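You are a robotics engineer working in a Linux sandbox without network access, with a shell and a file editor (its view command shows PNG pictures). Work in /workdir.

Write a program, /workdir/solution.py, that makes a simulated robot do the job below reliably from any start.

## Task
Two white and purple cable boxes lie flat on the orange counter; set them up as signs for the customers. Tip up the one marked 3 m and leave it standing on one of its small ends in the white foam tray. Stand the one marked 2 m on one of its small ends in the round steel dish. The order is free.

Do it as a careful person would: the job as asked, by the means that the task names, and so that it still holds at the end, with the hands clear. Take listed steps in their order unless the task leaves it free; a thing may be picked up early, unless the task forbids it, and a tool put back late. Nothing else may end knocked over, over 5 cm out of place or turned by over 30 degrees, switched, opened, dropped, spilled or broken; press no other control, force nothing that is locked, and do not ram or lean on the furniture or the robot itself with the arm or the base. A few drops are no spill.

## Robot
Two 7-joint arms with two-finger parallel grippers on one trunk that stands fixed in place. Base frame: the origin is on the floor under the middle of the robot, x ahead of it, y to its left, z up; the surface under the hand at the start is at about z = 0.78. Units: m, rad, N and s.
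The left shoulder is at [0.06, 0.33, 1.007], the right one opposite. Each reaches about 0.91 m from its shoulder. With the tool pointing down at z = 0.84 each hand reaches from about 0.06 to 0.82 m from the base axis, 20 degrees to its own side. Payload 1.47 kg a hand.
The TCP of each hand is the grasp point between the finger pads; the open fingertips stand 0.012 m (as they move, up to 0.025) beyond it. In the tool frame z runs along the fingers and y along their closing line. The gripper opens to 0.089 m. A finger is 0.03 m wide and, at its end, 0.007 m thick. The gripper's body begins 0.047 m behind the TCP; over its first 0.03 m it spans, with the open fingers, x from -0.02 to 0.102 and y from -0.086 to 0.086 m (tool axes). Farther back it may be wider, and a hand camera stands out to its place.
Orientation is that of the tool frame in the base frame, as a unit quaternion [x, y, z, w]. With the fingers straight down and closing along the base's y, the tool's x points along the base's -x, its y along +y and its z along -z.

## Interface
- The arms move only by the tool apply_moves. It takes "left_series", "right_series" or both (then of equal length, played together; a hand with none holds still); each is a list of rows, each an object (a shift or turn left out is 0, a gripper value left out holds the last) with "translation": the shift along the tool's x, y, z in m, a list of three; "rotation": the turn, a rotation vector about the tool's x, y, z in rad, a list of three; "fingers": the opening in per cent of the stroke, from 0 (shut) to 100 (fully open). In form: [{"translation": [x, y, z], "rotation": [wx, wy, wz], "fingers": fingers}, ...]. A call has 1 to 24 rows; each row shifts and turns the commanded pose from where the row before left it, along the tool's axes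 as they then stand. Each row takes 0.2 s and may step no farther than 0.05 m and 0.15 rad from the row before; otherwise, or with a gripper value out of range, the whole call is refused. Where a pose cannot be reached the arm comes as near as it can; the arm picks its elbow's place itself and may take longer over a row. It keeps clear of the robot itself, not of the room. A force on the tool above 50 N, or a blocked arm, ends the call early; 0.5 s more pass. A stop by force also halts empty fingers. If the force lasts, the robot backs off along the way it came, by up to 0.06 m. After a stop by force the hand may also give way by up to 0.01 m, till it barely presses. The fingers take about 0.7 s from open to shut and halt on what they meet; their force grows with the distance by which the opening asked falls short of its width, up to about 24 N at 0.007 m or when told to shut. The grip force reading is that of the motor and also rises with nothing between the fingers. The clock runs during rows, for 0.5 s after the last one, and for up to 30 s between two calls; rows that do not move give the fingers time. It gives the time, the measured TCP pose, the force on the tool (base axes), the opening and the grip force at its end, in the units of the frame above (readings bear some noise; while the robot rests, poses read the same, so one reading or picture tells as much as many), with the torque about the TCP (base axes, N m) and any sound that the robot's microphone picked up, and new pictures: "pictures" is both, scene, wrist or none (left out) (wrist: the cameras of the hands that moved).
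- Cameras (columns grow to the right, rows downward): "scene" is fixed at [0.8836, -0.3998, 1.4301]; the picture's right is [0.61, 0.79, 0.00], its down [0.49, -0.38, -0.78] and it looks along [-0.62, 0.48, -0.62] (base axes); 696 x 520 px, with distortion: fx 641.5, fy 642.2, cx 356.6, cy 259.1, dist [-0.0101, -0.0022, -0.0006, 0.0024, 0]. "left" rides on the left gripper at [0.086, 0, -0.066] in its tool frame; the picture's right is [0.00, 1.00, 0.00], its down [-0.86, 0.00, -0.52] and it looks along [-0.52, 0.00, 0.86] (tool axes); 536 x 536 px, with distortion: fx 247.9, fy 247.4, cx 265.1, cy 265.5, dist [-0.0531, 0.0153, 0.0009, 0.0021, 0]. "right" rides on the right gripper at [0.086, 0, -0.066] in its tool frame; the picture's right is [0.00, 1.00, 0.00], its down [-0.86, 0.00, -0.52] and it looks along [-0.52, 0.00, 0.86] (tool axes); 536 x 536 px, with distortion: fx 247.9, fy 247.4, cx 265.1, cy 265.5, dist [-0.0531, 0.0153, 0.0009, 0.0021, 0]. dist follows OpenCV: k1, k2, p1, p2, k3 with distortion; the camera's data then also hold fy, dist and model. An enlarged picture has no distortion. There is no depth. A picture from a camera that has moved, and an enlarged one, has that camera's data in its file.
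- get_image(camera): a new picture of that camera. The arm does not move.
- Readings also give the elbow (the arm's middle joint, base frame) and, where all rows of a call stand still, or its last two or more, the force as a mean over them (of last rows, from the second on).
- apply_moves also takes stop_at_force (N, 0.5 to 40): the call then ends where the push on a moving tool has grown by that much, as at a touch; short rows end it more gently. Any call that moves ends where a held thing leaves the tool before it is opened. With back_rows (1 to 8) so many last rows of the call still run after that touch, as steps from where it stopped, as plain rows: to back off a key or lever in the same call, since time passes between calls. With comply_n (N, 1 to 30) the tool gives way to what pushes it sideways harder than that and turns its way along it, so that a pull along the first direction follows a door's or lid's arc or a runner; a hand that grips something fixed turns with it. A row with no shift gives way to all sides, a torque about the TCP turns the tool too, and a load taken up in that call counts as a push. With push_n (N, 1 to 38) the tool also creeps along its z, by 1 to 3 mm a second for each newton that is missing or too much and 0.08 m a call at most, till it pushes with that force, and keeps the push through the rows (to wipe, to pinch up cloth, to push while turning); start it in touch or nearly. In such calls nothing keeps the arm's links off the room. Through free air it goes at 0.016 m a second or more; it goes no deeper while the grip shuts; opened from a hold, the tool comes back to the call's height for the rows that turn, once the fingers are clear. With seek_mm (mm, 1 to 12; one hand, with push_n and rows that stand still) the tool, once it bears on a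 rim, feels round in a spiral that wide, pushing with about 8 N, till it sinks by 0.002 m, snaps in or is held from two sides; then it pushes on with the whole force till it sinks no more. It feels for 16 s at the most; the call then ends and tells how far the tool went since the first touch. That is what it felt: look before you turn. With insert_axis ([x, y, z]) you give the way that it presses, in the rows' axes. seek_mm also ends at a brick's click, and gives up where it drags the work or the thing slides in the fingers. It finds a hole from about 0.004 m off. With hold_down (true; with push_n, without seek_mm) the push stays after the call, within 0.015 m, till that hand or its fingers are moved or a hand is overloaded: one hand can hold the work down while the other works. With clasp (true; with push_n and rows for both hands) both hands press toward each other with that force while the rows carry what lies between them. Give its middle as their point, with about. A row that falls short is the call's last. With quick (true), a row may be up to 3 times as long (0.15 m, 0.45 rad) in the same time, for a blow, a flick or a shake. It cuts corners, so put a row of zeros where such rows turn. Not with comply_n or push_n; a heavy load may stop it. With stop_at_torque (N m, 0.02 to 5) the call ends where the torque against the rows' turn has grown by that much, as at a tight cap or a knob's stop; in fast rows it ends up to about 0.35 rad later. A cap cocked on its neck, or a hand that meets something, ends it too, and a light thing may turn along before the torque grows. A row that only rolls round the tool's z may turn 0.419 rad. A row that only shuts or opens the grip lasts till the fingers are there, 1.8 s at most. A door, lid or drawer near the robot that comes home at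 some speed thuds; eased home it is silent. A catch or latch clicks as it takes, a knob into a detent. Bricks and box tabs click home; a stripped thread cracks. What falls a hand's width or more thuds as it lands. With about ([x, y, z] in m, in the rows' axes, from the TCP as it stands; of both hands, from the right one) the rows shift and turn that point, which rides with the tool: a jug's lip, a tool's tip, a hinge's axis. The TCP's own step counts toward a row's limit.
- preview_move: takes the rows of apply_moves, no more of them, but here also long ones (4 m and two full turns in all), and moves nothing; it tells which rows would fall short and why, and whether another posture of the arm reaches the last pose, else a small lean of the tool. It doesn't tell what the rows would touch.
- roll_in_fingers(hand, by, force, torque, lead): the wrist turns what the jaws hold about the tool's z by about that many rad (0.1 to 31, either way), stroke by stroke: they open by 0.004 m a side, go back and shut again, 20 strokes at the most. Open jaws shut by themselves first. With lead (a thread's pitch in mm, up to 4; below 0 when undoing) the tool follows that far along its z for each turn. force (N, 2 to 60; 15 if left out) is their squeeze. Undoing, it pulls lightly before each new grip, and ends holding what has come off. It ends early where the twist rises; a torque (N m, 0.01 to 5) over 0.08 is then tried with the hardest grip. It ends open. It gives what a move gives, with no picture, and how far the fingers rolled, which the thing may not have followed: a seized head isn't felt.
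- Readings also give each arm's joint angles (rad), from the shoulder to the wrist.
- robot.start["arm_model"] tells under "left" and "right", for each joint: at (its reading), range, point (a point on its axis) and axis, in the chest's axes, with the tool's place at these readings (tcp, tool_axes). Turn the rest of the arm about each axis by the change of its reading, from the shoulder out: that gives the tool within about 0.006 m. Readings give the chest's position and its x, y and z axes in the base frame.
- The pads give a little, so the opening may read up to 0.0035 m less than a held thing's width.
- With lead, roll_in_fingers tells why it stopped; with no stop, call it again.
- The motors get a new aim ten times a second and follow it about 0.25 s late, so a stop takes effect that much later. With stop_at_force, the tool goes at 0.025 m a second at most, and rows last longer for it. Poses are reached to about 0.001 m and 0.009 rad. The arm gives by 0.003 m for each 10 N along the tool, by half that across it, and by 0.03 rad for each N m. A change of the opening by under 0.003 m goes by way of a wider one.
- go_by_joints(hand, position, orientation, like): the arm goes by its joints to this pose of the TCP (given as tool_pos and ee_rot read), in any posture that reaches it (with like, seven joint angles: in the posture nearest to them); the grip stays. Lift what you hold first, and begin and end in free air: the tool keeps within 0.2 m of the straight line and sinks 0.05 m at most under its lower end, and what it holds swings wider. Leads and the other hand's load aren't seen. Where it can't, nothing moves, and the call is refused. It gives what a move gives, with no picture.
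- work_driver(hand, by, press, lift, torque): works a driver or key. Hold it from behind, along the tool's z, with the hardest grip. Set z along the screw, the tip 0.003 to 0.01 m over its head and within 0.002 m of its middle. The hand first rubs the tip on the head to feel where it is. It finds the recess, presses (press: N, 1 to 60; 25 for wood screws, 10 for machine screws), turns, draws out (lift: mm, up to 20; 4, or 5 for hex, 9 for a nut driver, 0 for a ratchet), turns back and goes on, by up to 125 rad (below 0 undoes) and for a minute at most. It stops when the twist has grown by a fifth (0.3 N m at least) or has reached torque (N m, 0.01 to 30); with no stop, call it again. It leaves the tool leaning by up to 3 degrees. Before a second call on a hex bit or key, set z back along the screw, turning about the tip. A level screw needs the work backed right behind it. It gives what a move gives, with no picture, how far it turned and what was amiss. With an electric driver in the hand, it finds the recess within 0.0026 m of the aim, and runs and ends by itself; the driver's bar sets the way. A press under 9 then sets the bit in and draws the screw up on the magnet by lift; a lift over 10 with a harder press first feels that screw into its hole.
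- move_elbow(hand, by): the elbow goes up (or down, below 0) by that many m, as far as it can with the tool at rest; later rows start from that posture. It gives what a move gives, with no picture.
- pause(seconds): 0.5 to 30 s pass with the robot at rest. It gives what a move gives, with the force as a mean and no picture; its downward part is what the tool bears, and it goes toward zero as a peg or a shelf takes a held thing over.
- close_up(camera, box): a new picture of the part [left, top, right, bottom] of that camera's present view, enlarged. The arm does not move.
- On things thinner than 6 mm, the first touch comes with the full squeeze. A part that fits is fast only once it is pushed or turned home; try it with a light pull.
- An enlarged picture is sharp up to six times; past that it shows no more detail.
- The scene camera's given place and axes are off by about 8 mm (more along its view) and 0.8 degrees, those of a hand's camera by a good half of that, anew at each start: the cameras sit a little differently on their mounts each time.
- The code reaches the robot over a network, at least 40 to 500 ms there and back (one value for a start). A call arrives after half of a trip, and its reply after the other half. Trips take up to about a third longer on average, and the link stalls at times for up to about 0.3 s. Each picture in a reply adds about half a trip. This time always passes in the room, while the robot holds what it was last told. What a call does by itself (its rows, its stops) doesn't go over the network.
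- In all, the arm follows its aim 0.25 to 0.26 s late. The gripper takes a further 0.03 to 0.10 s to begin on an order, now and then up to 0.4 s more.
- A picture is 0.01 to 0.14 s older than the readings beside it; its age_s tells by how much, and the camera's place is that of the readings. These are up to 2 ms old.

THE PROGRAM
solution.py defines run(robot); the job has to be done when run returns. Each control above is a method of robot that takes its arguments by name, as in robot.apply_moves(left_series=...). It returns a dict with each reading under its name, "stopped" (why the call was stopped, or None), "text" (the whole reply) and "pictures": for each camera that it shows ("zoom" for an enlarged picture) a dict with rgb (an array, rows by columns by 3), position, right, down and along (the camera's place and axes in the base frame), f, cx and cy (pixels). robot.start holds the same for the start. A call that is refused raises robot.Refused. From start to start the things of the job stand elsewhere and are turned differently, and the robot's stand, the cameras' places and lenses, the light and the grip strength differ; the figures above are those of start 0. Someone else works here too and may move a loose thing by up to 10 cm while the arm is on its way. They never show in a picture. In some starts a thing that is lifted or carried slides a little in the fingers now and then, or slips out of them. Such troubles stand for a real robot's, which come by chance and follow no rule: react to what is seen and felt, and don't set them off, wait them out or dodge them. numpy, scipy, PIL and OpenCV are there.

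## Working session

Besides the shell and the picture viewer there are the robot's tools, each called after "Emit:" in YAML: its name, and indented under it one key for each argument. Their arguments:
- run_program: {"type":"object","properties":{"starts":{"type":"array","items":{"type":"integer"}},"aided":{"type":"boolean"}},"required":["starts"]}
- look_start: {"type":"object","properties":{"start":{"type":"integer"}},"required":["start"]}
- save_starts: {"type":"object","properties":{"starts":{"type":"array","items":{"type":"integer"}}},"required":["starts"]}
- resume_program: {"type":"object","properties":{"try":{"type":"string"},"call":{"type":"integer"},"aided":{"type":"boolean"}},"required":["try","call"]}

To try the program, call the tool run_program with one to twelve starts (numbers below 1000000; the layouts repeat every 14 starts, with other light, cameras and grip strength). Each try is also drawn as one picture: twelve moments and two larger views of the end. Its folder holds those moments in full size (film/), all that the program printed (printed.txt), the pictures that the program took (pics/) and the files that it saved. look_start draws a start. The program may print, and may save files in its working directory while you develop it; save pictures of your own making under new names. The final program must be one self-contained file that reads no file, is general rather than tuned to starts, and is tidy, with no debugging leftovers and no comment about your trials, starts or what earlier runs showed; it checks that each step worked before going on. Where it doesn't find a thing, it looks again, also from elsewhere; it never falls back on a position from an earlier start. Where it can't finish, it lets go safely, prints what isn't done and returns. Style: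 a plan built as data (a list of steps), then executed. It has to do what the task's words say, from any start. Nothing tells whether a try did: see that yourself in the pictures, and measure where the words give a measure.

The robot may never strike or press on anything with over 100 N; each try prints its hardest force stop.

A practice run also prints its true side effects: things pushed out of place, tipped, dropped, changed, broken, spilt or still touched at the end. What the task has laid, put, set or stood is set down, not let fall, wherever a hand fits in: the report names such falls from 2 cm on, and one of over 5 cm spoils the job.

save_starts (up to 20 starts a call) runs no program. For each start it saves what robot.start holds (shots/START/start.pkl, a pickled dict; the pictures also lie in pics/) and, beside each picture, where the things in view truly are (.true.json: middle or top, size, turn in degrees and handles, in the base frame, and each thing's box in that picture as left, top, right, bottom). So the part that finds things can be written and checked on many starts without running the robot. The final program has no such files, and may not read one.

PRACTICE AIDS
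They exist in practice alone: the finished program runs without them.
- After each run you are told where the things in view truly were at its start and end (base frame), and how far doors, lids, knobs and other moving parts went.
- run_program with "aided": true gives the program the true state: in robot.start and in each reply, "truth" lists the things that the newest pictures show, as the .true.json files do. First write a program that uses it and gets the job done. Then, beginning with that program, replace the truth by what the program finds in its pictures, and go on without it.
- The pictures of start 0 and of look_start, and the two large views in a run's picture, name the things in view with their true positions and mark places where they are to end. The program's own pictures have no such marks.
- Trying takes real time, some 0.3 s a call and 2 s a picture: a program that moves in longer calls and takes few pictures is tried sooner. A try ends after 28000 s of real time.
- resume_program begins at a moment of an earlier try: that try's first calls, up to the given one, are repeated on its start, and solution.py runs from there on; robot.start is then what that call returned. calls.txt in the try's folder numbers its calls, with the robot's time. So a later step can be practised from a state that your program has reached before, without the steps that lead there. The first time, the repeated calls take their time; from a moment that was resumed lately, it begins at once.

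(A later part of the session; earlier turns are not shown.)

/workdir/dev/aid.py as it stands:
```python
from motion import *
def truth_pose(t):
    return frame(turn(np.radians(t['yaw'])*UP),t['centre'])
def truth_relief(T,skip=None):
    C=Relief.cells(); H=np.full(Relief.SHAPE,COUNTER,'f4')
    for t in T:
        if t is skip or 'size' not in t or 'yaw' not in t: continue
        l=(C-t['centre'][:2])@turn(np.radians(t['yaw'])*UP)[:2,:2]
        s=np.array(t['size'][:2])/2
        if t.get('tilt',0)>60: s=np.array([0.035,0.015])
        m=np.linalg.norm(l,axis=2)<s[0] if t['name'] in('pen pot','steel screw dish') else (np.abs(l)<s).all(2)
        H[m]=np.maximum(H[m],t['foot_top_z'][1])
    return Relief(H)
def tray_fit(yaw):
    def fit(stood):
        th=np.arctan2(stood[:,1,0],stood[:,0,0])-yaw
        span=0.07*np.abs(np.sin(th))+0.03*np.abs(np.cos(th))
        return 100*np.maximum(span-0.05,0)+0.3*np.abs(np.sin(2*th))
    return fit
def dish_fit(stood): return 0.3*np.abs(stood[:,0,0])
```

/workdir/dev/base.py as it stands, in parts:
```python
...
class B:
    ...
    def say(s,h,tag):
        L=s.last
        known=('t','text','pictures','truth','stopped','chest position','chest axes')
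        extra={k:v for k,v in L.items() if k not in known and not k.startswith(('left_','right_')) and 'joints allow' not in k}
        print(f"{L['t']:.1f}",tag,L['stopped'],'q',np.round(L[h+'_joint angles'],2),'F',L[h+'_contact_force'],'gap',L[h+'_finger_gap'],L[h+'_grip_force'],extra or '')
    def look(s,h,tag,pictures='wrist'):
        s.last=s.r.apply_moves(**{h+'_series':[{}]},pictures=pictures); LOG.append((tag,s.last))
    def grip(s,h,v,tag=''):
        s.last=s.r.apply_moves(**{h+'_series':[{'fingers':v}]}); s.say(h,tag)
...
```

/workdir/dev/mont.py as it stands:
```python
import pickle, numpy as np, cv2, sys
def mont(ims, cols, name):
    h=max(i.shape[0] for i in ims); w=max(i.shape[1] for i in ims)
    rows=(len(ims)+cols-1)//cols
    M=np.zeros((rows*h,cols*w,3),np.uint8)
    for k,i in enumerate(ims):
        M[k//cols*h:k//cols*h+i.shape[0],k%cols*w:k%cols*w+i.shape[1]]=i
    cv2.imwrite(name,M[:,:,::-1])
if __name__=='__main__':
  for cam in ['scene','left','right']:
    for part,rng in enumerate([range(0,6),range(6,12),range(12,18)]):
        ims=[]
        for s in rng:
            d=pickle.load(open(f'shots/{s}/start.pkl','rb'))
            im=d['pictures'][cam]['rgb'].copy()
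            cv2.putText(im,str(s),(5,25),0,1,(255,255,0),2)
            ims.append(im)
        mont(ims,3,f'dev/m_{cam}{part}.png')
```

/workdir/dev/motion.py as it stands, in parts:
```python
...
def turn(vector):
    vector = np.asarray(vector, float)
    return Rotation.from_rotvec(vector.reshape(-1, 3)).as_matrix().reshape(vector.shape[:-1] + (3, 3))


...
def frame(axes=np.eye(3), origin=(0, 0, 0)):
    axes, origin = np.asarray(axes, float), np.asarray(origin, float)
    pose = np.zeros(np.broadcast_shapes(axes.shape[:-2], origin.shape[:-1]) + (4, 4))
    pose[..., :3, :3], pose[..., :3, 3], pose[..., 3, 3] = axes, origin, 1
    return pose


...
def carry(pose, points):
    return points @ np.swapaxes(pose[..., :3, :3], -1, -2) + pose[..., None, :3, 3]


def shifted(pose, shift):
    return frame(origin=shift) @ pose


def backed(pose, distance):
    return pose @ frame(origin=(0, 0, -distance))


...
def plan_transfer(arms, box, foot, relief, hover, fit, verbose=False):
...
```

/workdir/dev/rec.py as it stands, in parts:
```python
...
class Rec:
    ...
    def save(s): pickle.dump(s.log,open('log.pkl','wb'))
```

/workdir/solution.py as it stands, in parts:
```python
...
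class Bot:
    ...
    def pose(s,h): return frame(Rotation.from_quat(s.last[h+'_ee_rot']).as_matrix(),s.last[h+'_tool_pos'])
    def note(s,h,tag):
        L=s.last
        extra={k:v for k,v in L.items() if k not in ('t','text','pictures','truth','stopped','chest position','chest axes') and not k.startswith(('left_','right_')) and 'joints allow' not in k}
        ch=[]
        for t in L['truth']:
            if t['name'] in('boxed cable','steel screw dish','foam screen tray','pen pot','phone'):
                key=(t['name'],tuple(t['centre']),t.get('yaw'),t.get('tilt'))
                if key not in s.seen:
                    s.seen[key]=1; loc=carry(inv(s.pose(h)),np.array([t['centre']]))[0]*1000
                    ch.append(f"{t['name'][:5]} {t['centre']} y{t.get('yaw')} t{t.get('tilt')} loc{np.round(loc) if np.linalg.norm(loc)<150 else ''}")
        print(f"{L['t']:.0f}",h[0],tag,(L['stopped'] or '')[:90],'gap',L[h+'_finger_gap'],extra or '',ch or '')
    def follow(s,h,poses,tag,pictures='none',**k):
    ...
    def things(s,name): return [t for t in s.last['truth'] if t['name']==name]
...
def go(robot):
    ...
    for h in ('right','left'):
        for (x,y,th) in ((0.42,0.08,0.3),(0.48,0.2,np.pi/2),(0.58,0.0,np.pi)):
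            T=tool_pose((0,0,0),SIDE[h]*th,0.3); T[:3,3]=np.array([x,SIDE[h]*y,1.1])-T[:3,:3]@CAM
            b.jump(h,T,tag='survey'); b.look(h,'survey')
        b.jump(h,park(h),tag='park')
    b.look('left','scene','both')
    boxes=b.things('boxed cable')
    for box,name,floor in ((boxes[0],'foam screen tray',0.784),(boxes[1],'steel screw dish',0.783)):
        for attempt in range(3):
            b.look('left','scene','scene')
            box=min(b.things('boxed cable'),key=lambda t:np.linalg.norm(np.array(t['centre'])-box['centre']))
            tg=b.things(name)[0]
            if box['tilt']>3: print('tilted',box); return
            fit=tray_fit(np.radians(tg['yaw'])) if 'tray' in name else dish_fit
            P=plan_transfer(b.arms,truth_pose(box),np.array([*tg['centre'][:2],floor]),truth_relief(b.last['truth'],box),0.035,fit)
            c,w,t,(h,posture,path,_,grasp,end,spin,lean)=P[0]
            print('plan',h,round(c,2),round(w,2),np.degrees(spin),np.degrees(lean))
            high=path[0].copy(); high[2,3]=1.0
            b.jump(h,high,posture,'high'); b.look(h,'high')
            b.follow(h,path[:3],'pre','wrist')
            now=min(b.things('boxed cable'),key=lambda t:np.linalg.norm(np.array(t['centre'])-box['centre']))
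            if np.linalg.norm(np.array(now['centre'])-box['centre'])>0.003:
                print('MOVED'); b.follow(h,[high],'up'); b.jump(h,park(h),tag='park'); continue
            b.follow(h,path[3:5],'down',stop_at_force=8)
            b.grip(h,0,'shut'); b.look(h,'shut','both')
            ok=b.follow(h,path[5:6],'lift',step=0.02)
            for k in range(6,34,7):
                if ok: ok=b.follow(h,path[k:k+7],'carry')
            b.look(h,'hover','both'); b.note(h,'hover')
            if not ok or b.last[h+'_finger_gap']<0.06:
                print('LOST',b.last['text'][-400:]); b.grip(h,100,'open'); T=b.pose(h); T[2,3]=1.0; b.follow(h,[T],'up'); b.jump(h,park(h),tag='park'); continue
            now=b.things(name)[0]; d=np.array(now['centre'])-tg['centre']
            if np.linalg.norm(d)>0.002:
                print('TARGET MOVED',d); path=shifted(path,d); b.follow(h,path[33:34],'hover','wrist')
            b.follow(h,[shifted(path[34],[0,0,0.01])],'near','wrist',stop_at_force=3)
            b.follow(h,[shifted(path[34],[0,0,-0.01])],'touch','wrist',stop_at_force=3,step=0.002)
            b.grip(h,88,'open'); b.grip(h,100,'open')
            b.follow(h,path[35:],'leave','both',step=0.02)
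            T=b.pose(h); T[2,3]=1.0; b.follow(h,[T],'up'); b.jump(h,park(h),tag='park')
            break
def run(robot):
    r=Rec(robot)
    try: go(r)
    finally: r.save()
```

View /workdir/runs/004_start2/film.png

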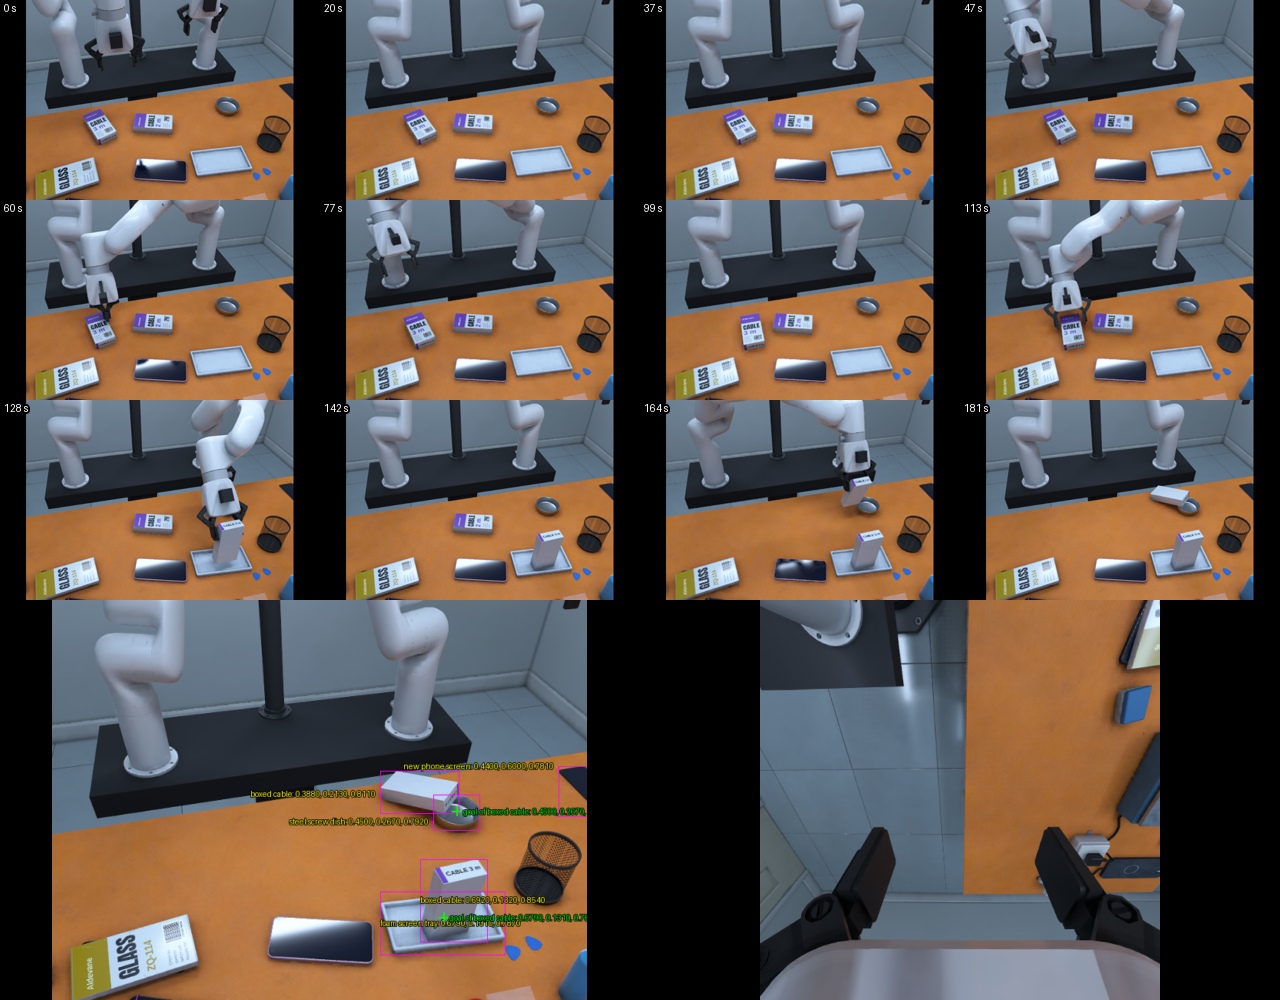

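```bash
cd /workdir; python3 - <<'E'
import pickle,sys,cv2,numpy as np
sys.path.insert(0,'dev')
from aid import *
from mont import mont
L=pickle.load(open('runs/004_start0/log.pkl','rb'))
ims=[]
for tag,k,r in L[30:]:
    pp=[t['centre'] for t in r['truth'] if t['name']=='pen pot']
    print(r['t'],tag,pp,r['left_contact_force'],r['left_tool_pos'],r['left_elbow'])
    if 'scene' in r['pictures'] and r['t']>70: ims.append(r['pictures']['scene']['rgb'])
mont(ims[1:4],3,'dev/log.png')
E
```

```text
62.0 near:apply_moves [[0.6, 0.28, 0.829]] [-0.7, 0.4, -0.7] [0.5996, 0.101, 0.894] [0.2059, 0.3706, 1.2646]
64.1 touch:apply_moves [[0.6, 0.28, 0.829]] [-0.3, -0.8, 0.2] [0.6009, 0.1005, 0.8847] [0.2151, 0.3774, 1.2581]
65.2 open:apply_moves [[0.6, 0.28, 0.829]] [0.0, -0.9, 0.1] [0.6009, 0.1005, 0.8846] [0.2151, 0.3774, 1.2581]
66.2 open:apply_moves [[0.6, 0.28, 0.829]] [0.5, 0.0, -0.1] [0.6009, 0.1005, 0.8846] [0.2151, 0.3774, 1.2581]
68.0 leave:apply_moves [[0.6, 0.28, 0.829]] [-0.2, 0.5, 0.7] [0.5332, 0.1068, 0.9445] [0.0787, 0.2812, 1.302]
69.2 up:apply_moves [[0.6, 0.28, 0.829]] [0.5, 1.0, -0.6] [0.5331, 0.1078, 1.0] [0.0354, 0.2869, 1.3004]
71.6 park:go_by_joints [] [-0.1, -0.9, 0.3] [0.2992, 0.5507, 1.1198] [-0.0423, 0.3065, 1.2857]
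72.5 scene:apply_moves [] [0.7, -0.6, -0.5] [0.3, 0.5506, 1.1197] [-0.0426, 0.3062, 1.2847]
80.0 high:go_by_joints [[0.6, 0.28, 0.829]] [0.4, -0.5, 0.8] [0.3174, 0.0098, 0.9996] [0.0779, 0.4276, 1.2891]
80.8 high:apply_moves [[0.6, 0.28, 0.829]] [-0.6, -0.3, 0.1] [0.3176, 0.0099, 0.9998] [0.0751, 0.43, 1.2874]
82.5 pre:apply_moves [[0.6, 0.28, 0.829]] [0.1, 0.0, -0.9] [0.349, 0.0056, 0.8465] [0.0912, 0.3016, 1.3034]
85.2 down:apply_moves [[0.6, 0.28, 0.829]] [-0.4, 0.6, -0.1] [0.379, 0.0006, 0.8047] [0.1036, 0.2413, 1.2874]
87.0 shut:apply_moves [[0.6, 0.28, 0.829]] [-0.6, 0.8, 0.3] [0.3789, 0.0006, 0.8057] [0.1075, 0.2442, 1.2874]
87.8 shut:apply_moves [[0.6, 0.28, 0.829]] [0.3, -0.6, 0.5] [0.3789, 0.0006, 0.8057] [0.1075, 0.2442, 1.2874]
89.1 lift:apply_moves [[0.6, 0.28, 0.829]] [-0.3, -0.7, -1.0] [0.3786, 0.0013, 0.8342] [0.0995, 0.2718, 1.2988]
91.2 carry:apply_moves [[0.6, 0.28, 0.829]] [0.6, 0.0, -0.3] [0.3924, 0.0428, 0.8627] [0.0955, 0.3034, 1.3006]
93.3 carry:apply_moves [[0.6, 0.28, 0.829]] [-0.2, -0.2, -0.7] [0.4074, 0.0868, 0.9135] [0.1069, 0.3024, 1.2999]
95.3 carry:apply_moves [[0.6, 0.28, 0.829]] [0.6, -0.3, -0.9] [0.4268, 0.1369, 0.9254] [0.1581, 0.2538, 1.278]
97.4 carry:apply_moves [[0.6, 0.28, 0.829]] [-0.2, -0.2, -0.4] [0.4442, 0.1917, 0.9242] [0.232, 0.2471, 1.2363]
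98.2 hover:apply_moves [[0.6, 0.28, 0.829]] [-0.2, 0.0, -0.7] [0.4441, 0.1918, 0.924] [0.234, 0.2513, 1.2397]
100.2 near:apply_moves [[0.6, 0.28, 0.829]] [-0.2, 0.6, -1.1] [0.4442, 0.1916, 0.8927] [0.2439, 0.2425, 1.2226]
101.9 touch:apply_moves [[0.6, 0.28, 0.829]] [-0.4, 0.4, 0.1] [0.4444, 0.1917, 0.8878] [0.2438, 0.2394, 1.2198]
103.0 open:apply_moves [[0.6, 0.28, 0.829]] [0.0, -0.1, 0.1] [0.4436, 0.1907, 0.8879] [0.2455, 0.2419, 1.2194]
104.0 open:apply_moves [[0.6, 0.28, 0.829]] [-0.2, 0.1, -0.5] [0.4437, 0.1907, 0.8879] [0.2455, 0.2419, 1.2194]
105.9 leave:apply_moves [[0.638, 0.296, 0.829]] [0.7, -0.5, 0.0] [0.5043, 0.2362, 0.9337] [0.2845, 0.2687, 1.1909]
107.2 up:apply_moves [[0.638, 0.296, 0.829]] [0.4, -0.1, -1.0] [0.5034, 0.2367, 1.0009] [0.2726, 0.2843, 1.2108]
110.9 park:go_by_joints [] [0.3, -0.9, 0.8] [0.2997, 0.5499, 1.1196] [-0.0417, 0.306, 1.2863]
```

View /workdir/dev/log.png

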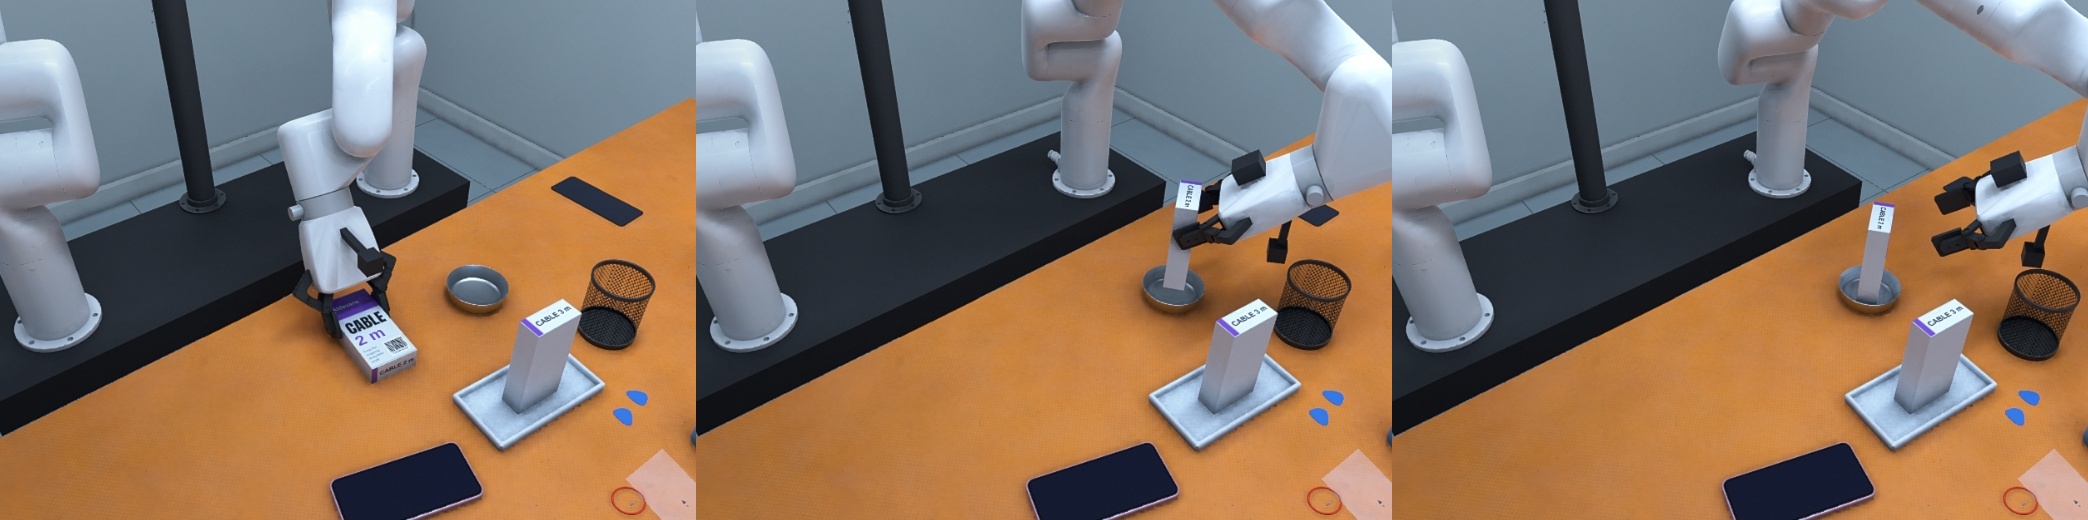

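```bash
cd /workdir; python3 - <<'E'
s=open('solution.py').read()
s=s.replace("def run(robot):\n    r=Rec(robot)\n    try: go(r)\n    finally: r.save()",
"def run(robot):\n    import contextlib\n    r=Rec(robot)\n    with open('out.txt','w') as f, contextlib.redirect_stdout(f):\n        try: go(r)\n        finally: r.save()")
s=s.replace("'chest axes') and not k.startswith(('left_','right_'))","'chest axes','arm_model') and not k.startswith(('left_','right_','stopped'))")
s=s.replace("(L['stopped'] or '')[:90]","(L['stopped'] or '')[:60]")
s=s.replace("truth_relief(b.last['truth'],box)","truth_relief(b.last['truth']+[t for _,_,r in robot.log[:16] for t in r['truth'] if t['name'] in('pen pot','alcohol bottle','phone')],box)")
s=s.replace("print('LOST',b.last['text'][-400:])","print('LOST')")
s=s.replace("""            b.follow(h,[shifted(path[34],[0,0,0.01])],'near'""","""            held=min(b.things('boxed cable'),key=lambda t:np.linalg.norm(np.array(t['centre'])-b.pose(h)[:3,3]))
            pivot=frame(origin=held['centre']); axis=turn(np.radians(held['yaw'])*UP)[:,0]
            fix=frame(origin=np.array([*now['centre'][:2],floor+0.07+0.04]))@frame(turn(axis*np.radians(90-held['tilt'])))@inv(pivot)@b.pose(h)
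            b.follow(h,[fix],'fix','wrist')
            path=shifted(fix,[0,0,-0.04])@inv(path[34])@path
            b.follow(h,[shifted(path[34],[0,0,0.01])],'near'""")
s=s.replace("for attempt in range(3):","for attempt in range(5):")
s=s.replace("if box['tilt']>3: print('tilted',box); return","if box['tilt']>3: print('TILTED',box); break")
open('solution.py','w').write(s)
E
cp solution.py dev/aided1.py
```

```text
(no output)
```

Emit:
run_program:
  starts: [3,4,5,6,7,8,9,10]
  aided: true

```text
start 3: the program ran to its end; ended at 126 s after 64 calls; force stops 0; side effects: none; picture: runs/005_start3/film.png
truly, at the start (base frame, m): boxed cable middle [0.517, -0.157, 0.795], turned 144.0 degrees; foam screen tray middle [0.66, 0.1, 0.787], turned 84.0 degrees; boxed cable middle [0.445, 0.064, 0.795], turned 92.0 degrees; steel screw dish middle [0.389, 0.189, 0.792], turned 95.0 degrees; pen pot middle [0.65, 0.28, 0.829], turned 90.0 degrees; new phone screen middle [0.44, 0.55, 0.781], turned 90.0 degrees; opening pick middle [0.748, 0.21, 0.78], turned 110.0 degrees; phone middle [0.665, -0.115, 0.784], turned 162.0 degrees; opening pick middle [0.757, 0.169, 0.78], turned -120.0 degrees; alcohol bottle cap middle [0.84, 0.214, 0.898], turned -110.0 degrees
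truly, at the end (base frame, m): boxed cable middle [0.658, 0.098, 0.854], turned -96.0 degrees; foam screen tray middle [0.66, 0.1, 0.787], turned 84.0 degrees; boxed cable middle [0.39, 0.19, 0.861], turned 85.0 degrees; steel screw dish middle [0.39, 0.19, 0.792], turned 94.0 degrees; new phone screen middle [0.44, 0.55, 0.781], turned 90.0 degrees
truly, parts that move: tweezers spring leg turns from 0 (shut) to 3 (open) degrees: -0 at the start, -0 to -0 on the way, -0 at the end; glue remover rod turns from 0 (shut) to 360 (open) degrees: 0 at the start, 0 to 0 on the way, 0 at the end

start 4: the program ran to its end; ended at 113 s after 58 calls; force stops 0; side effects: none; picture: runs/005_start4/film.png
truly, at the start (base frame, m): boxed cable middle [0.426, -0.237, 0.795], turned -155.0 degrees; foam screen tray middle [0.66, 0.15, 0.787], turned 84.0 degrees; boxed cable middle [0.44, -0.003, 0.795], turned -88.0 degrees; steel screw dish middle [0.411, 0.342, 0.792], turned 169.0 degrees; phone middle [0.665, -0.065, 0.784], turned 162.0 degrees; boxed screen guard middle [0.632, -0.345, 0.795], turned -173.0 degrees
truly, at the end (base frame, m): boxed cable middle [0.661, 0.15, 0.854], turned -95.0 degrees; foam screen tray middle [0.66, 0.151, 0.787], turned 84.0 degrees; boxed cable middle [0.412, 0.342, 0.86], turned 47.0 degrees; steel screw dish middle [0.411, 0.342, 0.792], turned 170.0 degrees; new phone screen middle [0.44, 0.6, 0.781], turned 90.0 degrees
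truly, parts that move: tweezers spring leg turns from 0 (shut) to 3 (open) degrees: -0 at the start, -0 to -0 on the way, -0 at the end

start 5: the program ran to its end; ended at 107 s after 58 calls; force stops 0; side effects: none; picture: runs/005_start5/film.png
truly, at the start (base frame, m): boxed cable middle [0.348, -0.16, 0.795], turned 137.0 degrees; foam screen tray middle [0.648, 0.085, 0.787], turned 172.0 degrees; boxed cable middle [0.493, -0.134, 0.795], turned -1.0 degrees; steel screw dish middle [0.357, 0.188, 0.792], turned -61.0 degrees; pen pot middle [0.6, 0.28, 0.829], turned 90.0 degrees; phone middle [0.615, -0.115, 0.784], turned 162.0 degrees; opening pick middle [0.698, 0.21, 0.78], turned 110.0 degrees; opening pick middle [0.707, 0.169, 0.78], turned -120.0 degrees; alcohol bottle cap middle [0.79, 0.214, 0.898], turned -110.0 degrees; alcohol bottle middle [0.79, 0.214, 0.841], turned -110.0 degrees; boxed screen guard middle [0.582, -0.395, 0.795], turned -173.0 degrees; new phone screen middle [0.39, 0.55, 0.781], turned 90.0 degrees; phone middle [0.575, -0.4, 0.784], turned 176.0 degrees
truly, at the end (base frame, m): boxed cable middle [0.648, 0.084, 0.854], turned 167.0 degrees; foam screen tray middle [0.648, 0.086, 0.787], turned 172.0 degrees; boxed cable middle [0.357, 0.187, 0.86], turned 89.0 degrees; steel screw dish middle [0.357, 0.187, 0.792], turned -61.0 degrees; new phone screen middle [0.39, 0.55, 0.781], turned 90.0 degrees; felt polishing block middle [0.58, -0.545, 0.795], turned 105.0 degrees; UV curing lamp plug middle [0.595, 0.73, 0.826], turned 90.0 degrees
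truly, parts that move: tweezers spring leg turns from 0 (shut) to 3 (open) degrees: -0 at the start, -0 to -0 on the way, -0 at the end; glue remover rod turns from 0 (shut) to 360 (open) degrees: 0 at the start, 0 to 0 on the way, 0 at the end; UV lamp start button slides from 0 (shut) to 2 (open) mm: -0 at the start, -0 to -0 on the way, -0 at the end; glue remover power button slides from 0 (shut) to 2 (open) mm: -0 at the start, -0 to -0 on the way, -0 at the end

start 6: the program ran to its end; ended at 133 s after 64 calls; force stops 0; side effects: none; picture: runs/005_start6/film.png
truly, at the start (base frame, m): boxed cable middle [0.378, -0.204, 0.795], turned 91.0 degrees; foam screen tray middle [0.61, 0.1, 0.787], turned 84.0 degrees; boxed cable middle [0.457, -0.055, 0.795], turned 89.0 degrees; steel screw dish middle [0.4, 0.147, 0.792], turned 163.0 degrees; pen pot middle [0.6, 0.28, 0.829], turned 90.0 degrees; phone middle [0.615, -0.115, 0.784], turned 162.0 degrees
truly, at the end (base frame, m): boxed cable middle [0.611, 0.101, 0.854], turned -101.0 degrees; foam screen tray middle [0.61, 0.1, 0.787], turned 84.0 degrees; boxed cable middle [0.4, 0.147, 0.86], turned 104.0 degrees; steel screw dish middle [0.402, 0.148, 0.792], turned 161.0 degrees; felt polishing block middle [0.58, -0.545, 0.795], turned 105.0 degrees
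truly, parts that move: tweezers spring leg turns from 0 (shut) to 3 (open) degrees: -0 at the start, -0 to -0 on the way, -0 at the end; glue remover rod turns from 0 (shut) to 360 (open) degrees: 0 at the start, 0 to 0 on the way, 0 at the end

start 7: the program ran to its end; ended at 107 s after 58 calls; force stops 0; side effects: none; picture: runs/005_start7/film.png
truly, at the start (base frame, m): boxed cable middle [0.393, -0.278, 0.795], turned -124.0 degrees; foam screen tray middle [0.61, 0.05, 0.787], turned 84.0 degrees; boxed cable middle [0.479, -0.089, 0.795], turned -156.0 degrees; steel screw dish middle [0.363, 0.173, 0.792], turned 53.0 degrees; phone middle [0.615, -0.165, 0.784], turned 162.0 degrees; boxed screen guard middle [0.582, -0.445, 0.795], turned -173.0 degrees; phone middle [0.575, -0.45, 0.784], turned 176.0 degrees; pen pot middle [0.6, 0.23, 0.829], turned 90.0 degrees; stretched pink rubber band middle [0.69, -0.38, 0.787]; rubber-banded phone middle [0.706, -0.386, 0.787], turned -21.0 degrees; stretched green rubber band middle [0.702, -0.398, 0.788]; stretched green rubber band middle [0.722, -0.346, 0.787]; pink rubber band middle [0.727, -0.287, 0.781]; stretched pink rubber band middle [0.682, -0.45, 0.789]; green rubber band middle [0.734, -0.276, 0.784]; orange rubber band middle [0.737, -0.245, 0.781]
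truly, at the end (base frame, m): boxed cable middle [0.61, 0.05, 0.854], turned -94.0 degrees; foam screen tray middle [0.61, 0.05, 0.787], turned 84.0 degrees; boxed cable middle [0.363, 0.173, 0.861], turned -36.0 degrees; steel screw dish middle [0.363, 0.174, 0.792], turned 52.0 degrees; new phone screen middle [0.39, 0.5, 0.781], turned 90.0 degrees; UV curing lamp plug middle [0.595, 0.68, 0.826], turned 90.0 degrees; felt polishing block middle [0.58, -0.595, 0.795], turned 105.0 degrees; boxed screen guard middle [0.582, -0.445, 0.795], turned -173.0 degrees; phone middle [0.575, -0.45, 0.784], turned 176.0 degrees
truly, parts that move: tweezers spring leg turns from 0 (shut) to 3 (open) degrees: -0 at the start, -0 to -0 on the way, -0 at the end; glue remover rod turns from 0 (shut) to 360 (open) degrees: 0 at the start, 0 to 0 on the way, 0 at the end; UV lamp start button slides from 0 (shut) to 2 (open) mm: -0 at the start, -0 to -0 on the way, -0 at the end

start 8: the program ran to its end; ended at 131 s after 58 calls; force stops 0; side effects: none; picture: runs/005_start8/film.png
truly, at the start (base frame, m): boxed cable middle [0.471, -0.376, 0.795], turned -55.0 degrees; foam screen tray middle [0.66, 0.05, 0.787], turned 84.0 degrees; boxed cable middle [0.442, 0.033, 0.795], turned -68.0 degrees; steel screw dish middle [0.367, 0.169, 0.792], turned 153.0 degrees; pen pot middle [0.65, 0.23, 0.829], turned 90.0 degrees; phone middle [0.665, -0.165, 0.784], turned 162.0 degrees; new phone screen middle [0.44, 0.5, 0.781], turned 90.0 degrees; opening pick middle [0.748, 0.16, 0.78], turned 110.0 degrees; boxed screen guard middle [0.632, -0.445, 0.795], turned -173.0 degrees; opening pick middle [0.757, 0.119, 0.78], turned -120.0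 degrees; phone middle [0.625, -0.45, 0.784], turned 176.0 degrees; alcohol bottle cap middle [0.84, 0.164, 0.898], turned -110.0 degrees; orange rubber band middle [0.787, -0.245, 0.781]; pink rubber band middle [0.777, -0.287, 0.781]
truly, at the end (base frame, m): boxed cable middle [0.66, 0.05, 0.854], turned -100.0 degrees; foam screen tray middle [0.66, 0.05, 0.787], turned 84.0 degrees; boxed cable middle [0.367, 0.17, 0.86], turned 97.0 degrees; steel screw dish middle [0.366, 0.17, 0.792], turned 153.0 degrees; new phone screen middle [0.44, 0.5, 0.781], turned 90.0 degrees
truly, parts that move: tweezers spring leg turns from 0 (shut) to 3 (open) degrees: -0 at the start, -0 to -0 on the way, -0 at the end; glue remover rod turns from 0 (shut) to 360 (open) degrees: 0 at the start, 0 to 0 on the way, 0 at the end

start 9: the program ran to its end; ended at 131 s after 64 calls; force stops 0; side effects: none; picture: runs/005_start9/film.png
truly, at the start (base frame, m): boxed cable middle [0.423, 0.031, 0.795], turned -148.0 degrees; foam screen tray middle [0.66, 0.15, 0.787], turned 84.0 degrees; boxed cable middle [0.498, -0.177, 0.795], turned 31.0 degrees; steel screw dish middle [0.358, 0.338, 0.792], turned 80.0 degrees; pen pot middle [0.65, 0.33, 0.829], turned 90.0 degrees; phone middle [0.665, -0.065, 0.784], turned 162.0 degrees; opening pick middle [0.748, 0.26, 0.78], turned 110.0 degrees; opening pick middle [0.757, 0.219, 0.78], turned -120.0 degrees
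truly, at the end (base frame, m): boxed cable middle [0.659, 0.149, 0.854], turned -88.0 degrees; foam screen tray middle [0.66, 0.15, 0.787], turned 84.0 degrees; boxed cable middle [0.359, 0.338, 0.86], turned 84.0 degrees; steel screw dish middle [0.359, 0.339, 0.792], turned 80.0 degrees; new phone screen middle [0.44, 0.6, 0.781], turned 90.0 degrees
truly, parts that move: tweezers spring leg turns from 0 (shut) to 3 (open) degrees: -0 at the start, -0 to -0 on the way, -0 at the end; glue remover rod turns from 0 (shut) to 360 (open) degrees: 0 at the start, 0 to 0 on the way, 0 at the end; contact cleaner spray button slides from 0 (shut) to 2 (open) mm: -0 at the start, -0 to -0 on the way, -0 at the end

start 10: the program crashed; ended at 43 s after 18 calls; force stops 0; side effects: none; picture: runs/005_start10/film.png
truly, at the start (base frame, m): boxed cable middle [0.511, -0.159, 0.795], turned 130.0 degrees; foam screen tray middle [0.695, 0.104, 0.787], turned 8.0 degrees; boxed cable middle [0.469, 0.018, 0.795], turned -123.0 degrees; steel screw dish middle [0.388, 0.267, 0.792], turned 6.0 degrees; phone middle [0.665, -0.065, 0.784], turned 162.0 degrees; pen pot middle [0.65, 0.33, 0.829], turned 90.0 degrees; boxed screen guard middle [0.632, -0.345, 0.795], turned -173.0 degrees; phone middle [0.625, -0.35, 0.784], turned 176.0 degrees; stretched pink rubber band middle [0.74, -0.28, 0.787]; pink rubber band middle [0.777, -0.187, 0.781]; rubber-banded phone middle [0.756, -0.286, 0.787], turned -21.0 degrees; stretched green rubber band middle [0.752, -0.298, 0.788]; stretched green rubber band middle [0.772, -0.246, 0.787]; yellow rubber band middle [0.78, -0.203, 0.784]; green rubber band middle [0.784, -0.176, 0.784]; orange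 rubber band middle [0.787, -0.145, 0.781]
truly, at the end (base frame, m): boxed cable middle [0.511, -0.159, 0.795], turned 130.0 degrees; foam screen tray middle [0.695, 0.104, 0.787], turned 8.0 degrees; boxed cable middle [0.469, 0.018, 0.795], turned -123.0 degrees; steel screw dish middle [0.388, 0.267, 0.792], turned 6.0 degrees; new phone screen middle [0.44, 0.6, 0.781], turned 90.0 degrees
truly, parts that move: tweezers spring leg turns from 0 (shut) to 3 (open) degrees: -0 at the start, -0 to -0 on the way, -0 at the end
Traceback (most recent call last):
  File "solution.py", line 94, in run
    try: go(r)
         ~~^^^
  File "solution.py", line 63, in go
    b.jump(h,high,posture,'high'); b.look(h,'high')
    ~~~~~~^^^^^^^^^^^^^^^^^^^^^^^
  File "solution.py", line 34, in jump
    s.last=s.r.go_by_joints(hand=h,position=T[:3,3].tolist(),orientation=Rotation.from_matrix(T[:3,:3]).as_quat().tolist(),like=list(map(float,like)))
           ~~~~~~~~~~~~~~~~^^^^^^^^^^^^^^^^^^^^^^^^^^^^^^^^^^^^^^^^^^^^^^^^^^^^^^^^^^^^^^^^^^^^^^^^^^^^^^^^^^^^^^^^^^^^^^^^^^^^^^^^^^^^^^^^^^^^^^^^^^^
  File "/workdir/dev/rec.py", line 9, in call
    r=f(**k); s.log.append((s.tag+':'+name,{a:b for a,b in k.items()},r)); return r
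Refused: it found no way there; nothing moved
```

```bash
cd /workdir; for s in 3 4 5 6 7 8 9; do echo "== $s"; python3 - $s <<'E'
import re,sys,numpy as np
prev=None
for l in open(f'runs/005_start{sys.argv[1]}/out.txt'):
    m=re.search(r"boxed (\[.*?\]) y(\S+) t(\d+) loc\[(.*?)\]",l)
    w=l.split()
    if l.startswith(('MOVED','LOST','TILTED','TARGET')): print(l[:100].strip())
    if len(w)>2 and w[2]=='shut': prev=None
    if m:
        loc=np.array(m[4].split(),float)
        if (prev is not None and np.abs(loc-prev).max()>1.5) or w[2] in('pre','high','down') : print(' '.join(w[:4]),m[1],m[2],m[3],prev,'->',loc)
        prev=loc
    if len(w)>2 and w[2] in('touch',) and m: print('   touch',m[1],m[3],re.findall(r"steel \[.*?\]",l))
    if 'reach' in l or 'sound' in l: print(l[:250])
E
done
```

```text
== 3
50 r carry 2 [0.589, -0.028, 0.869] -156.0 49 [15.  0. 27.] -> [14.  1. 32.]
52 r carry 2 [0.627, 0.032, 0.876] -126.0 72 [14.  1. 32.] -> [15.  0. 36.]
54 r carry 2 [0.67, 0.099, 0.876] -96.0 95 [15.  0. 36.] -> [19.  0. 42.]
58 r near 1 [0.66, 0.101, 0.86] -96.0 89 [19. -0. 41.] -> [21.  1. 44.]
   touch [0.659, 0.1, 0.854] 89 []
80 l pre 2 [0.488, 0.03, 0.795] 85.0 0 [22. -1. 44.] -> [ 46.  38. 106.]
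MOVED
112 l carry 2 [0.391, 0.189, 0.892] 85.0 91 [17.  0. 27.] -> [18. -0. 30.]
   touch [0.39, 0.189, 0.86] 90 ['steel [0.39, 0.19, 0.792]']
== 4
   touch [0.661, 0.15, 0.854] 90 []
   touch [0.412, 0.341, 0.86] 90 ['steel [0.411, 0.342, 0.792]']
== 5
   touch [0.648, 0.085, 0.854] 91 []
   touch [0.357, 0.187, 0.86] 90 ['steel [0.357, 0.187, 0.792]']
== 6
42 l pre 2 [0.35, -0.264, 0.795] 95.0 0 None -> [-4. 60. 57.]
MOVED
69 l carry 1 [0.41, -0.169, 0.824] 46.0 26 [22.  0. 22.] -> [15. -0. 39.]
   touch [0.611, 0.101, 0.854] 90 []
113 l carry 1 [0.439, -0.005, 0.828] 93.0 28 [14.  0. 29.] -> [ 7. -0. 40.]
119 l carry 0 [0.385, 0.143, 0.887] 104.0 94 [ 7.  1. 40.] -> [10.  0. 44.]
123 l near 1 [0.401, 0.147, 0.86] 104.0 88 [11. -0. 45.] -> [14.  0. 46.]
== 7
   touch [0.61, 0.05, 0.854] 90 []
   touch [0.363, 0.173, 0.861] 91 ['steel [0.363, 0.174, 0.792]']
== 8
65 r carry 1 [0.562, -0.164, 0.867] 103.0 48 [14.  0. 27.] -> [12.  0. 31.]
69 r carry 1 [0.612, -0.062, 0.875] -179.0 72 [12.  0. 31.] -> [14. -0. 37.]
72 r carry 2 [0.67, 0.047, 0.874] -100.0 95 [14. -0. 37.] -> [19. -0. 44.]
   touch [0.66, 0.049, 0.854] 90 []
   touch [0.366, 0.17, 0.86] 90 ['steel [0.366, 0.17, 0.792]']
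== 9
   touch [0.659, 0.15, 0.854] 90 []
84 l pre 2 [0.515, -0.11, 0.795] 25.0 0 [15. -1. 28.] -> [-21. -48.  43.]
MOVED
   touch [0.359, 0.338, 0.86] 90 ['steel [0.359, 0.339, 0.792]']
```

```bash
cd /workdir; cat > solution.py <<'E'
import sys; sys.path.insert(0,'/workdir/dev')
from aided1 import *
def go(robot):
    b=Bot(robot); b.jump('left',park('left')); b.jump('right',park('right')); b.look('left','scene','scene')
    T=robot.start['truth']; box=[t for t in T if t['name']=='boxed cable'][1]; tg=[t for t in T if 'dish' in t['name']][0]
    P=plan_transfer(b.arms,truth_pose(box),np.array([*tg['centre'][:2],0.784]),truth_relief(T,box),0.035,lambda s:3*np.abs(s[:,0,2]+1))
    c,w,t,(h,posture,path,_,grasp,end,spin,lean)=P[0]
    high=path[0].copy(); high[2,3]=1.0
    b.jump(h,high,posture,'high'); b.follow(h,path[:3],'pre'); b.follow(h,path[3:5],'down',stop_at_force=8)
    b.grip(h,0,'shut'); b.follow(h,path[5:34],'carry'); b.look(h,'hover','scene')
    def rep(tag):
        b.last=robot.pause(seconds=0.6)
        bx=min(b.things('boxed cable'),key=lambda t:np.linalg.norm(np.array(t['centre'])-b.pose(h)[:3,3])); d=b.things('steel screw dish')[0]
        print('##',tag,b.pose(h)[:3,3].round(4),b.last[h+'_mean force'],bx['centre'],bx['foot_top_z'],bx['yaw'],bx['tilt'],d['centre'],d['yaw'])
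    for dy in (0,0.13,0.26,0.39,0.52):
        held=min(b.things('boxed cable'),key=lambda t:np.linalg.norm(np.array(t['centre'])-b.pose(h)[:3,3])); now=b.things('steel screw dish')[0]
        fix=frame(turn(UP*0.13),np.array([*now['centre'][:2],0.868]))@inv(frame(origin=held['centre']))@b.pose(h)
        b.follow(h,[fix],'fix')
        for f in (2,4,8):
            b.follow(h,[shifted(b.pose(h),[0,0,-0.02])],'touch',stop_at_force=f,step=0.002); rep(f'yaw {dy} f {f}')
        if dy<0.5: b.follow(h,[shifted(b.pose(h),[0,0,0.015])],'up')
    b.grip(h,88,'open'); rep('open'); b.grip(h,100,'open'); b.follow(h,[backed(b.pose(h),0.05)],'leave','wrist'); rep('left')
    robot.close_up(camera=h,box=[165,60,365,260])
def run(robot):
    import contextlib
    r=Rec(robot)
    with open('out.txt','w') as f, contextlib.redirect_stdout(f):
        try: go(r)
        finally: r.save()
E
```

```text
(no output)
```

Emit:
run_program:
  starts: [4]
  aided: true

```text
start 4: the program ran to its end; ended at 91 s after 55 calls; force stops 0; side effects: none; picture: runs/006_start4/film.png
truly, at the start (base frame, m): boxed cable middle [0.426, -0.237, 0.795], turned -155.0 degrees; foam screen tray middle [0.66, 0.15, 0.787], turned 84.0 degrees; boxed cable middle [0.44, -0.003, 0.795], turned -88.0 degrees; steel screw dish middle [0.411, 0.342, 0.792], turned 169.0 degrees; phone middle [0.665, -0.065, 0.784], turned 162.0 degrees; boxed screen guard middle [0.632, -0.345, 0.795], turned -173.0 degrees
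truly, at the end (base frame, m): boxed cable middle [0.426, -0.237, 0.795], turned -155.0 degrees; foam screen tray middle [0.66, 0.15, 0.787], turned 84.0 degrees; boxed cable middle [0.41, 0.343, 0.86], turned -6.0 degrees; steel screw dish middle [0.41, 0.343, 0.792], turned 169.0 degrees; pen pot middle [0.65, 0.33, 0.829], turned 90.0 degrees; new phone screen middle [0.44, 0.6, 0.781], turned 90.0 degrees; opening pick middle [0.748, 0.26, 0.78], turned 110.0 degrees; opening pick middle [0.757, 0.219, 0.78], turned -120.0 degrees; alcohol bottle cap middle [0.84, 0.264, 0.898], turned -110.0 degrees; alcohol bottle middle [0.84, 0.264, 0.841], turned -110.0 degrees
truly, parts that move: tweezers spring leg turns from 0 (shut) to 3 (open) degrees: -0 at the start, -0 to -0 on the way, -0 at the end; UV lamp start button slides from 0 (shut) to 2 (open) mm: -0 at the start, -0 to -0 on the way, -0 at the end
```

```bash
cd /workdir; grep '##' runs/006_start4/out.txt; ls runs/006_start4/pics/*zoom.png
```

```text
## yaw 0 f 2 [0.405 0.334 0.89 ] [-0.01, 0.0, 0.12] [0.41, 0.342, 0.859] [0.788, 0.929] -35.0 90 [0.411, 0.342, 0.792] 170.0
## yaw 0 f 4 [0.405 0.334 0.889] [-0.12, 0.45, 0.5] [0.41, 0.342, 0.858] [0.788, 0.929] -35.0 90 [0.411, 0.342, 0.792] 170.0
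## yaw 0 f 8 [0.404 0.334 0.889] [0.24, 0.24, 0.75] [0.41, 0.342, 0.858] [0.788, 0.929] -35.0 90 [0.41, 0.342, 0.792] 170.0
## yaw 0.13 f 2 [0.405 0.333 0.891] [0.03, 0.17, -0.01] [0.409, 0.342, 0.86] [0.79, 0.931] -28.0 90 [0.409, 0.342, 0.792] 170.0
## yaw 0.13 f 4 [0.405 0.333 0.891] [-0.02, 0.29, 0.24] [0.41, 0.342, 0.86] [0.79, 0.93] -28.0 90 [0.41, 0.342, 0.792] 170.0
## yaw 0.13 f 8 [0.405 0.334 0.891] [0.11, 0.35, 0.72] [0.41, 0.343, 0.86] [0.79, 0.93] -28.0 90 [0.41, 0.343, 0.792] 171.0
## yaw 0.26 f 2 [0.408 0.333 0.891] [0.19, -0.07, 0.39] [0.412, 0.343, 0.861] [0.79, 0.931] -20.0 90 [0.412, 0.343, 0.792] 170.0
## yaw 0.26 f 4 [0.408 0.333 0.891] [0.26, -0.24, 0.44] [0.412, 0.343, 0.86] [0.79, 0.931] -20.0 90 [0.412, 0.343, 0.792] 170.0
## yaw 0.26 f 8 [0.408 0.333 0.891] [0.03, -0.29, 1.14] [0.412, 0.343, 0.86] [0.79, 0.931] -20.0 90 [0.412, 0.343, 0.792] 170.0
## yaw 0.39 f 2 [0.407 0.333 0.89 ] [0.05, -0.18, 0.18] [0.409, 0.343, 0.859] [0.789, 0.929] -13.0 90 [0.409, 0.343, 0.792] 169.0
## yaw 0.39 f 4 [0.407 0.333 0.889] [0.01, -0.16, 0.84] [0.409, 0.343, 0.859] [0.789, 0.929] -13.0 90 [0.409, 0.343, 0.792] 169.0
## yaw 0.39 f 8 [0.407 0.333 0.889] [-0.25, -0.49, 1.44] [0.409, 0.343, 0.859] [0.789, 0.929] -13.0 90 [0.409, 0.342, 0.792] 168.0
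## yaw 0.52 f 2 [0.409 0.333 0.891] [0.24, -0.2, 0.38] [0.41, 0.343, 0.86] [0.79, 0.93] -6.0 90 [0.41, 0.343, 0.792] 169.0
## yaw 0.52 f 4 [0.409 0.333 0.891] [-0.02, -0.1, 0.27] [0.41, 0.343, 0.86] [0.79, 0.93] -6.0 90 [0.41, 0.343, 0.792] 169.0
## yaw 0.52 f 8 [0.409 0.333 0.89 ] [0.24, 0.04, 0.56] [0.41, 0.343, 0.86] [0.79, 0.93] -6.0 90 [0.41, 0.343, 0.792] 169.0
## open [0.409 0.333 0.89 ] [0.0, 0.27, -0.07] [0.41, 0.343, 0.86] [0.79, 0.93] -6.0 91 [0.41, 0.343, 0.792] 169.0
## left [0.404 0.288 0.913] [0.29, -0.1, -0.25] [0.41, 0.343, 0.86] [0.79, 0.93] -6.0 91 [0.41, 0.343, 0.792] 169.0
runs/006_start4/pics/069_zoom.png
```

View /workdir/runs/006_start4/pics/069_zoom.png

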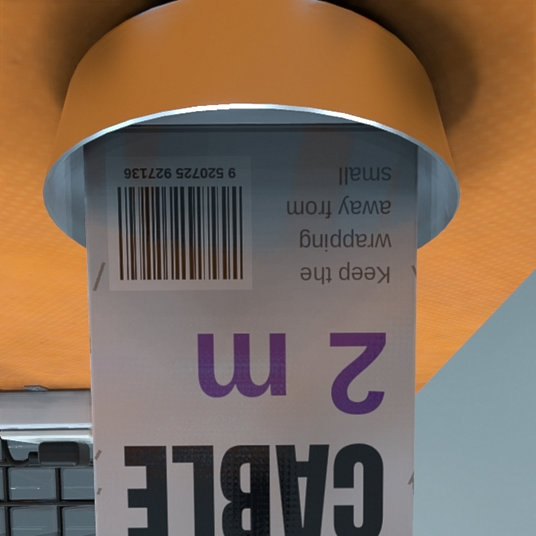

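```bash
cd /workdir; cat > solution.py <<'E'
import sys; sys.path.insert(0,'/workdir/dev')
from aided1 import *
def go(robot):
    b=Bot(robot); b.jump('left',park('left')); b.jump('right',park('right')); b.look('left','scene','scene')
    T=robot.start['truth']
    def near(p): return min(b.things('boxed cable'),key=lambda t:np.linalg.norm(np.array(t['centre'])-p))
    for k,name in ((0,'tray'),(1,'dish')):
      box=[t for t in T if t['name']=='boxed cable'][k]; tg=[t for t in T if name in t['name']][0]
      for attempt in range(4):
        box=near(box['centre'])
        if box['tilt']>3: print('## tilted',box); break
        P=plan_transfer(b.arms,truth_pose(box),np.array([*tg['centre'][:2],0.786]),truth_relief(b.last['truth']+[t for t in T if t['name']!='boxed cable'],box),0.045,lambda s:3*np.abs(s[:,0,2]+1))
        c,w,t,(h,posture,path,_,grasp,end,spin,lean)=P[0]
        high=path[0].copy(); high[2,3]=1.0
        b.jump(h,high,posture,'high'); b.follow(h,path[:3],'pre'); b.last=robot.pause(seconds=1.5)
        if np.linalg.norm(np.array(near(box['centre'])['centre'])-box['centre'])>0.003:
            print('## MOVED'); b.follow(h,[high],'up'); b.jump(h,park(h)); continue
        b.follow(h,path[3:5],'down',stop_at_force=8)
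        b.grip(h,0,'shut'); t0=b.last['t']; p0=b.pose(h)[:3,3]; prev=None; ok=True; print('## grasp',name,b.last[h+'_grip_force'])
        for i in range(5,34,2):
            ok=b.follow(h,path[i-1:i+1][1 if i==5 else 0:],'carry')
            bx=near(b.pose(h)[:3,3]); loc=carry(inv(b.pose(h)),np.array([bx['centre']]))[0]*1000
            dt=bx['tilt']-90*(i-5)/28
            if prev is None or np.abs(loc-prev).max()>1.6 or not ok: print('##',i,f"t {b.last['t']-t0:.1f} moved {np.linalg.norm(b.pose(h)[:3,3]-p0):.3f}",loc.round(),f'tilt {bx["tilt"]} d {dt:.0f}',bx['foot_top_z'],b.last[h+'_finger_gap'],b.last[h+'_grip_force'],(b.last['stopped'] or '')[30:70]); prev=loc
            if not ok: break
        if ok:
            held=near(b.pose(h)[:3,3]); axis=turn(np.radians(held['yaw'])*UP)[:,0]
            fix=frame(turn(axis*np.radians(90-held['tilt'])),np.array([*tg['centre'][:2],0.89]))@inv(frame(origin=held['centre']))@b.pose(h)
            b.follow(h,[fix],'fix'); b.follow(h,[shifted(fix,[0,0,-0.045])],'touch',stop_at_force=3,step=0.004)
            b.grip(h,88,'open')
        b.grip(h,100,'open'); b.follow(h,[backed(b.pose(h),0.08)],'leave'); Z=b.pose(h); Z[2,3]=1.0; b.follow(h,[Z],'up'); b.jump(h,park(h))
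        if ok: break
def run(robot):
    import contextlib
    r=Rec(robot)
    with open('out.txt','w') as f, contextlib.redirect_stdout(f):
        try: go(r)
        except Exception as e: print('## crash',repr(e))
E
```

```text
(no output)
```

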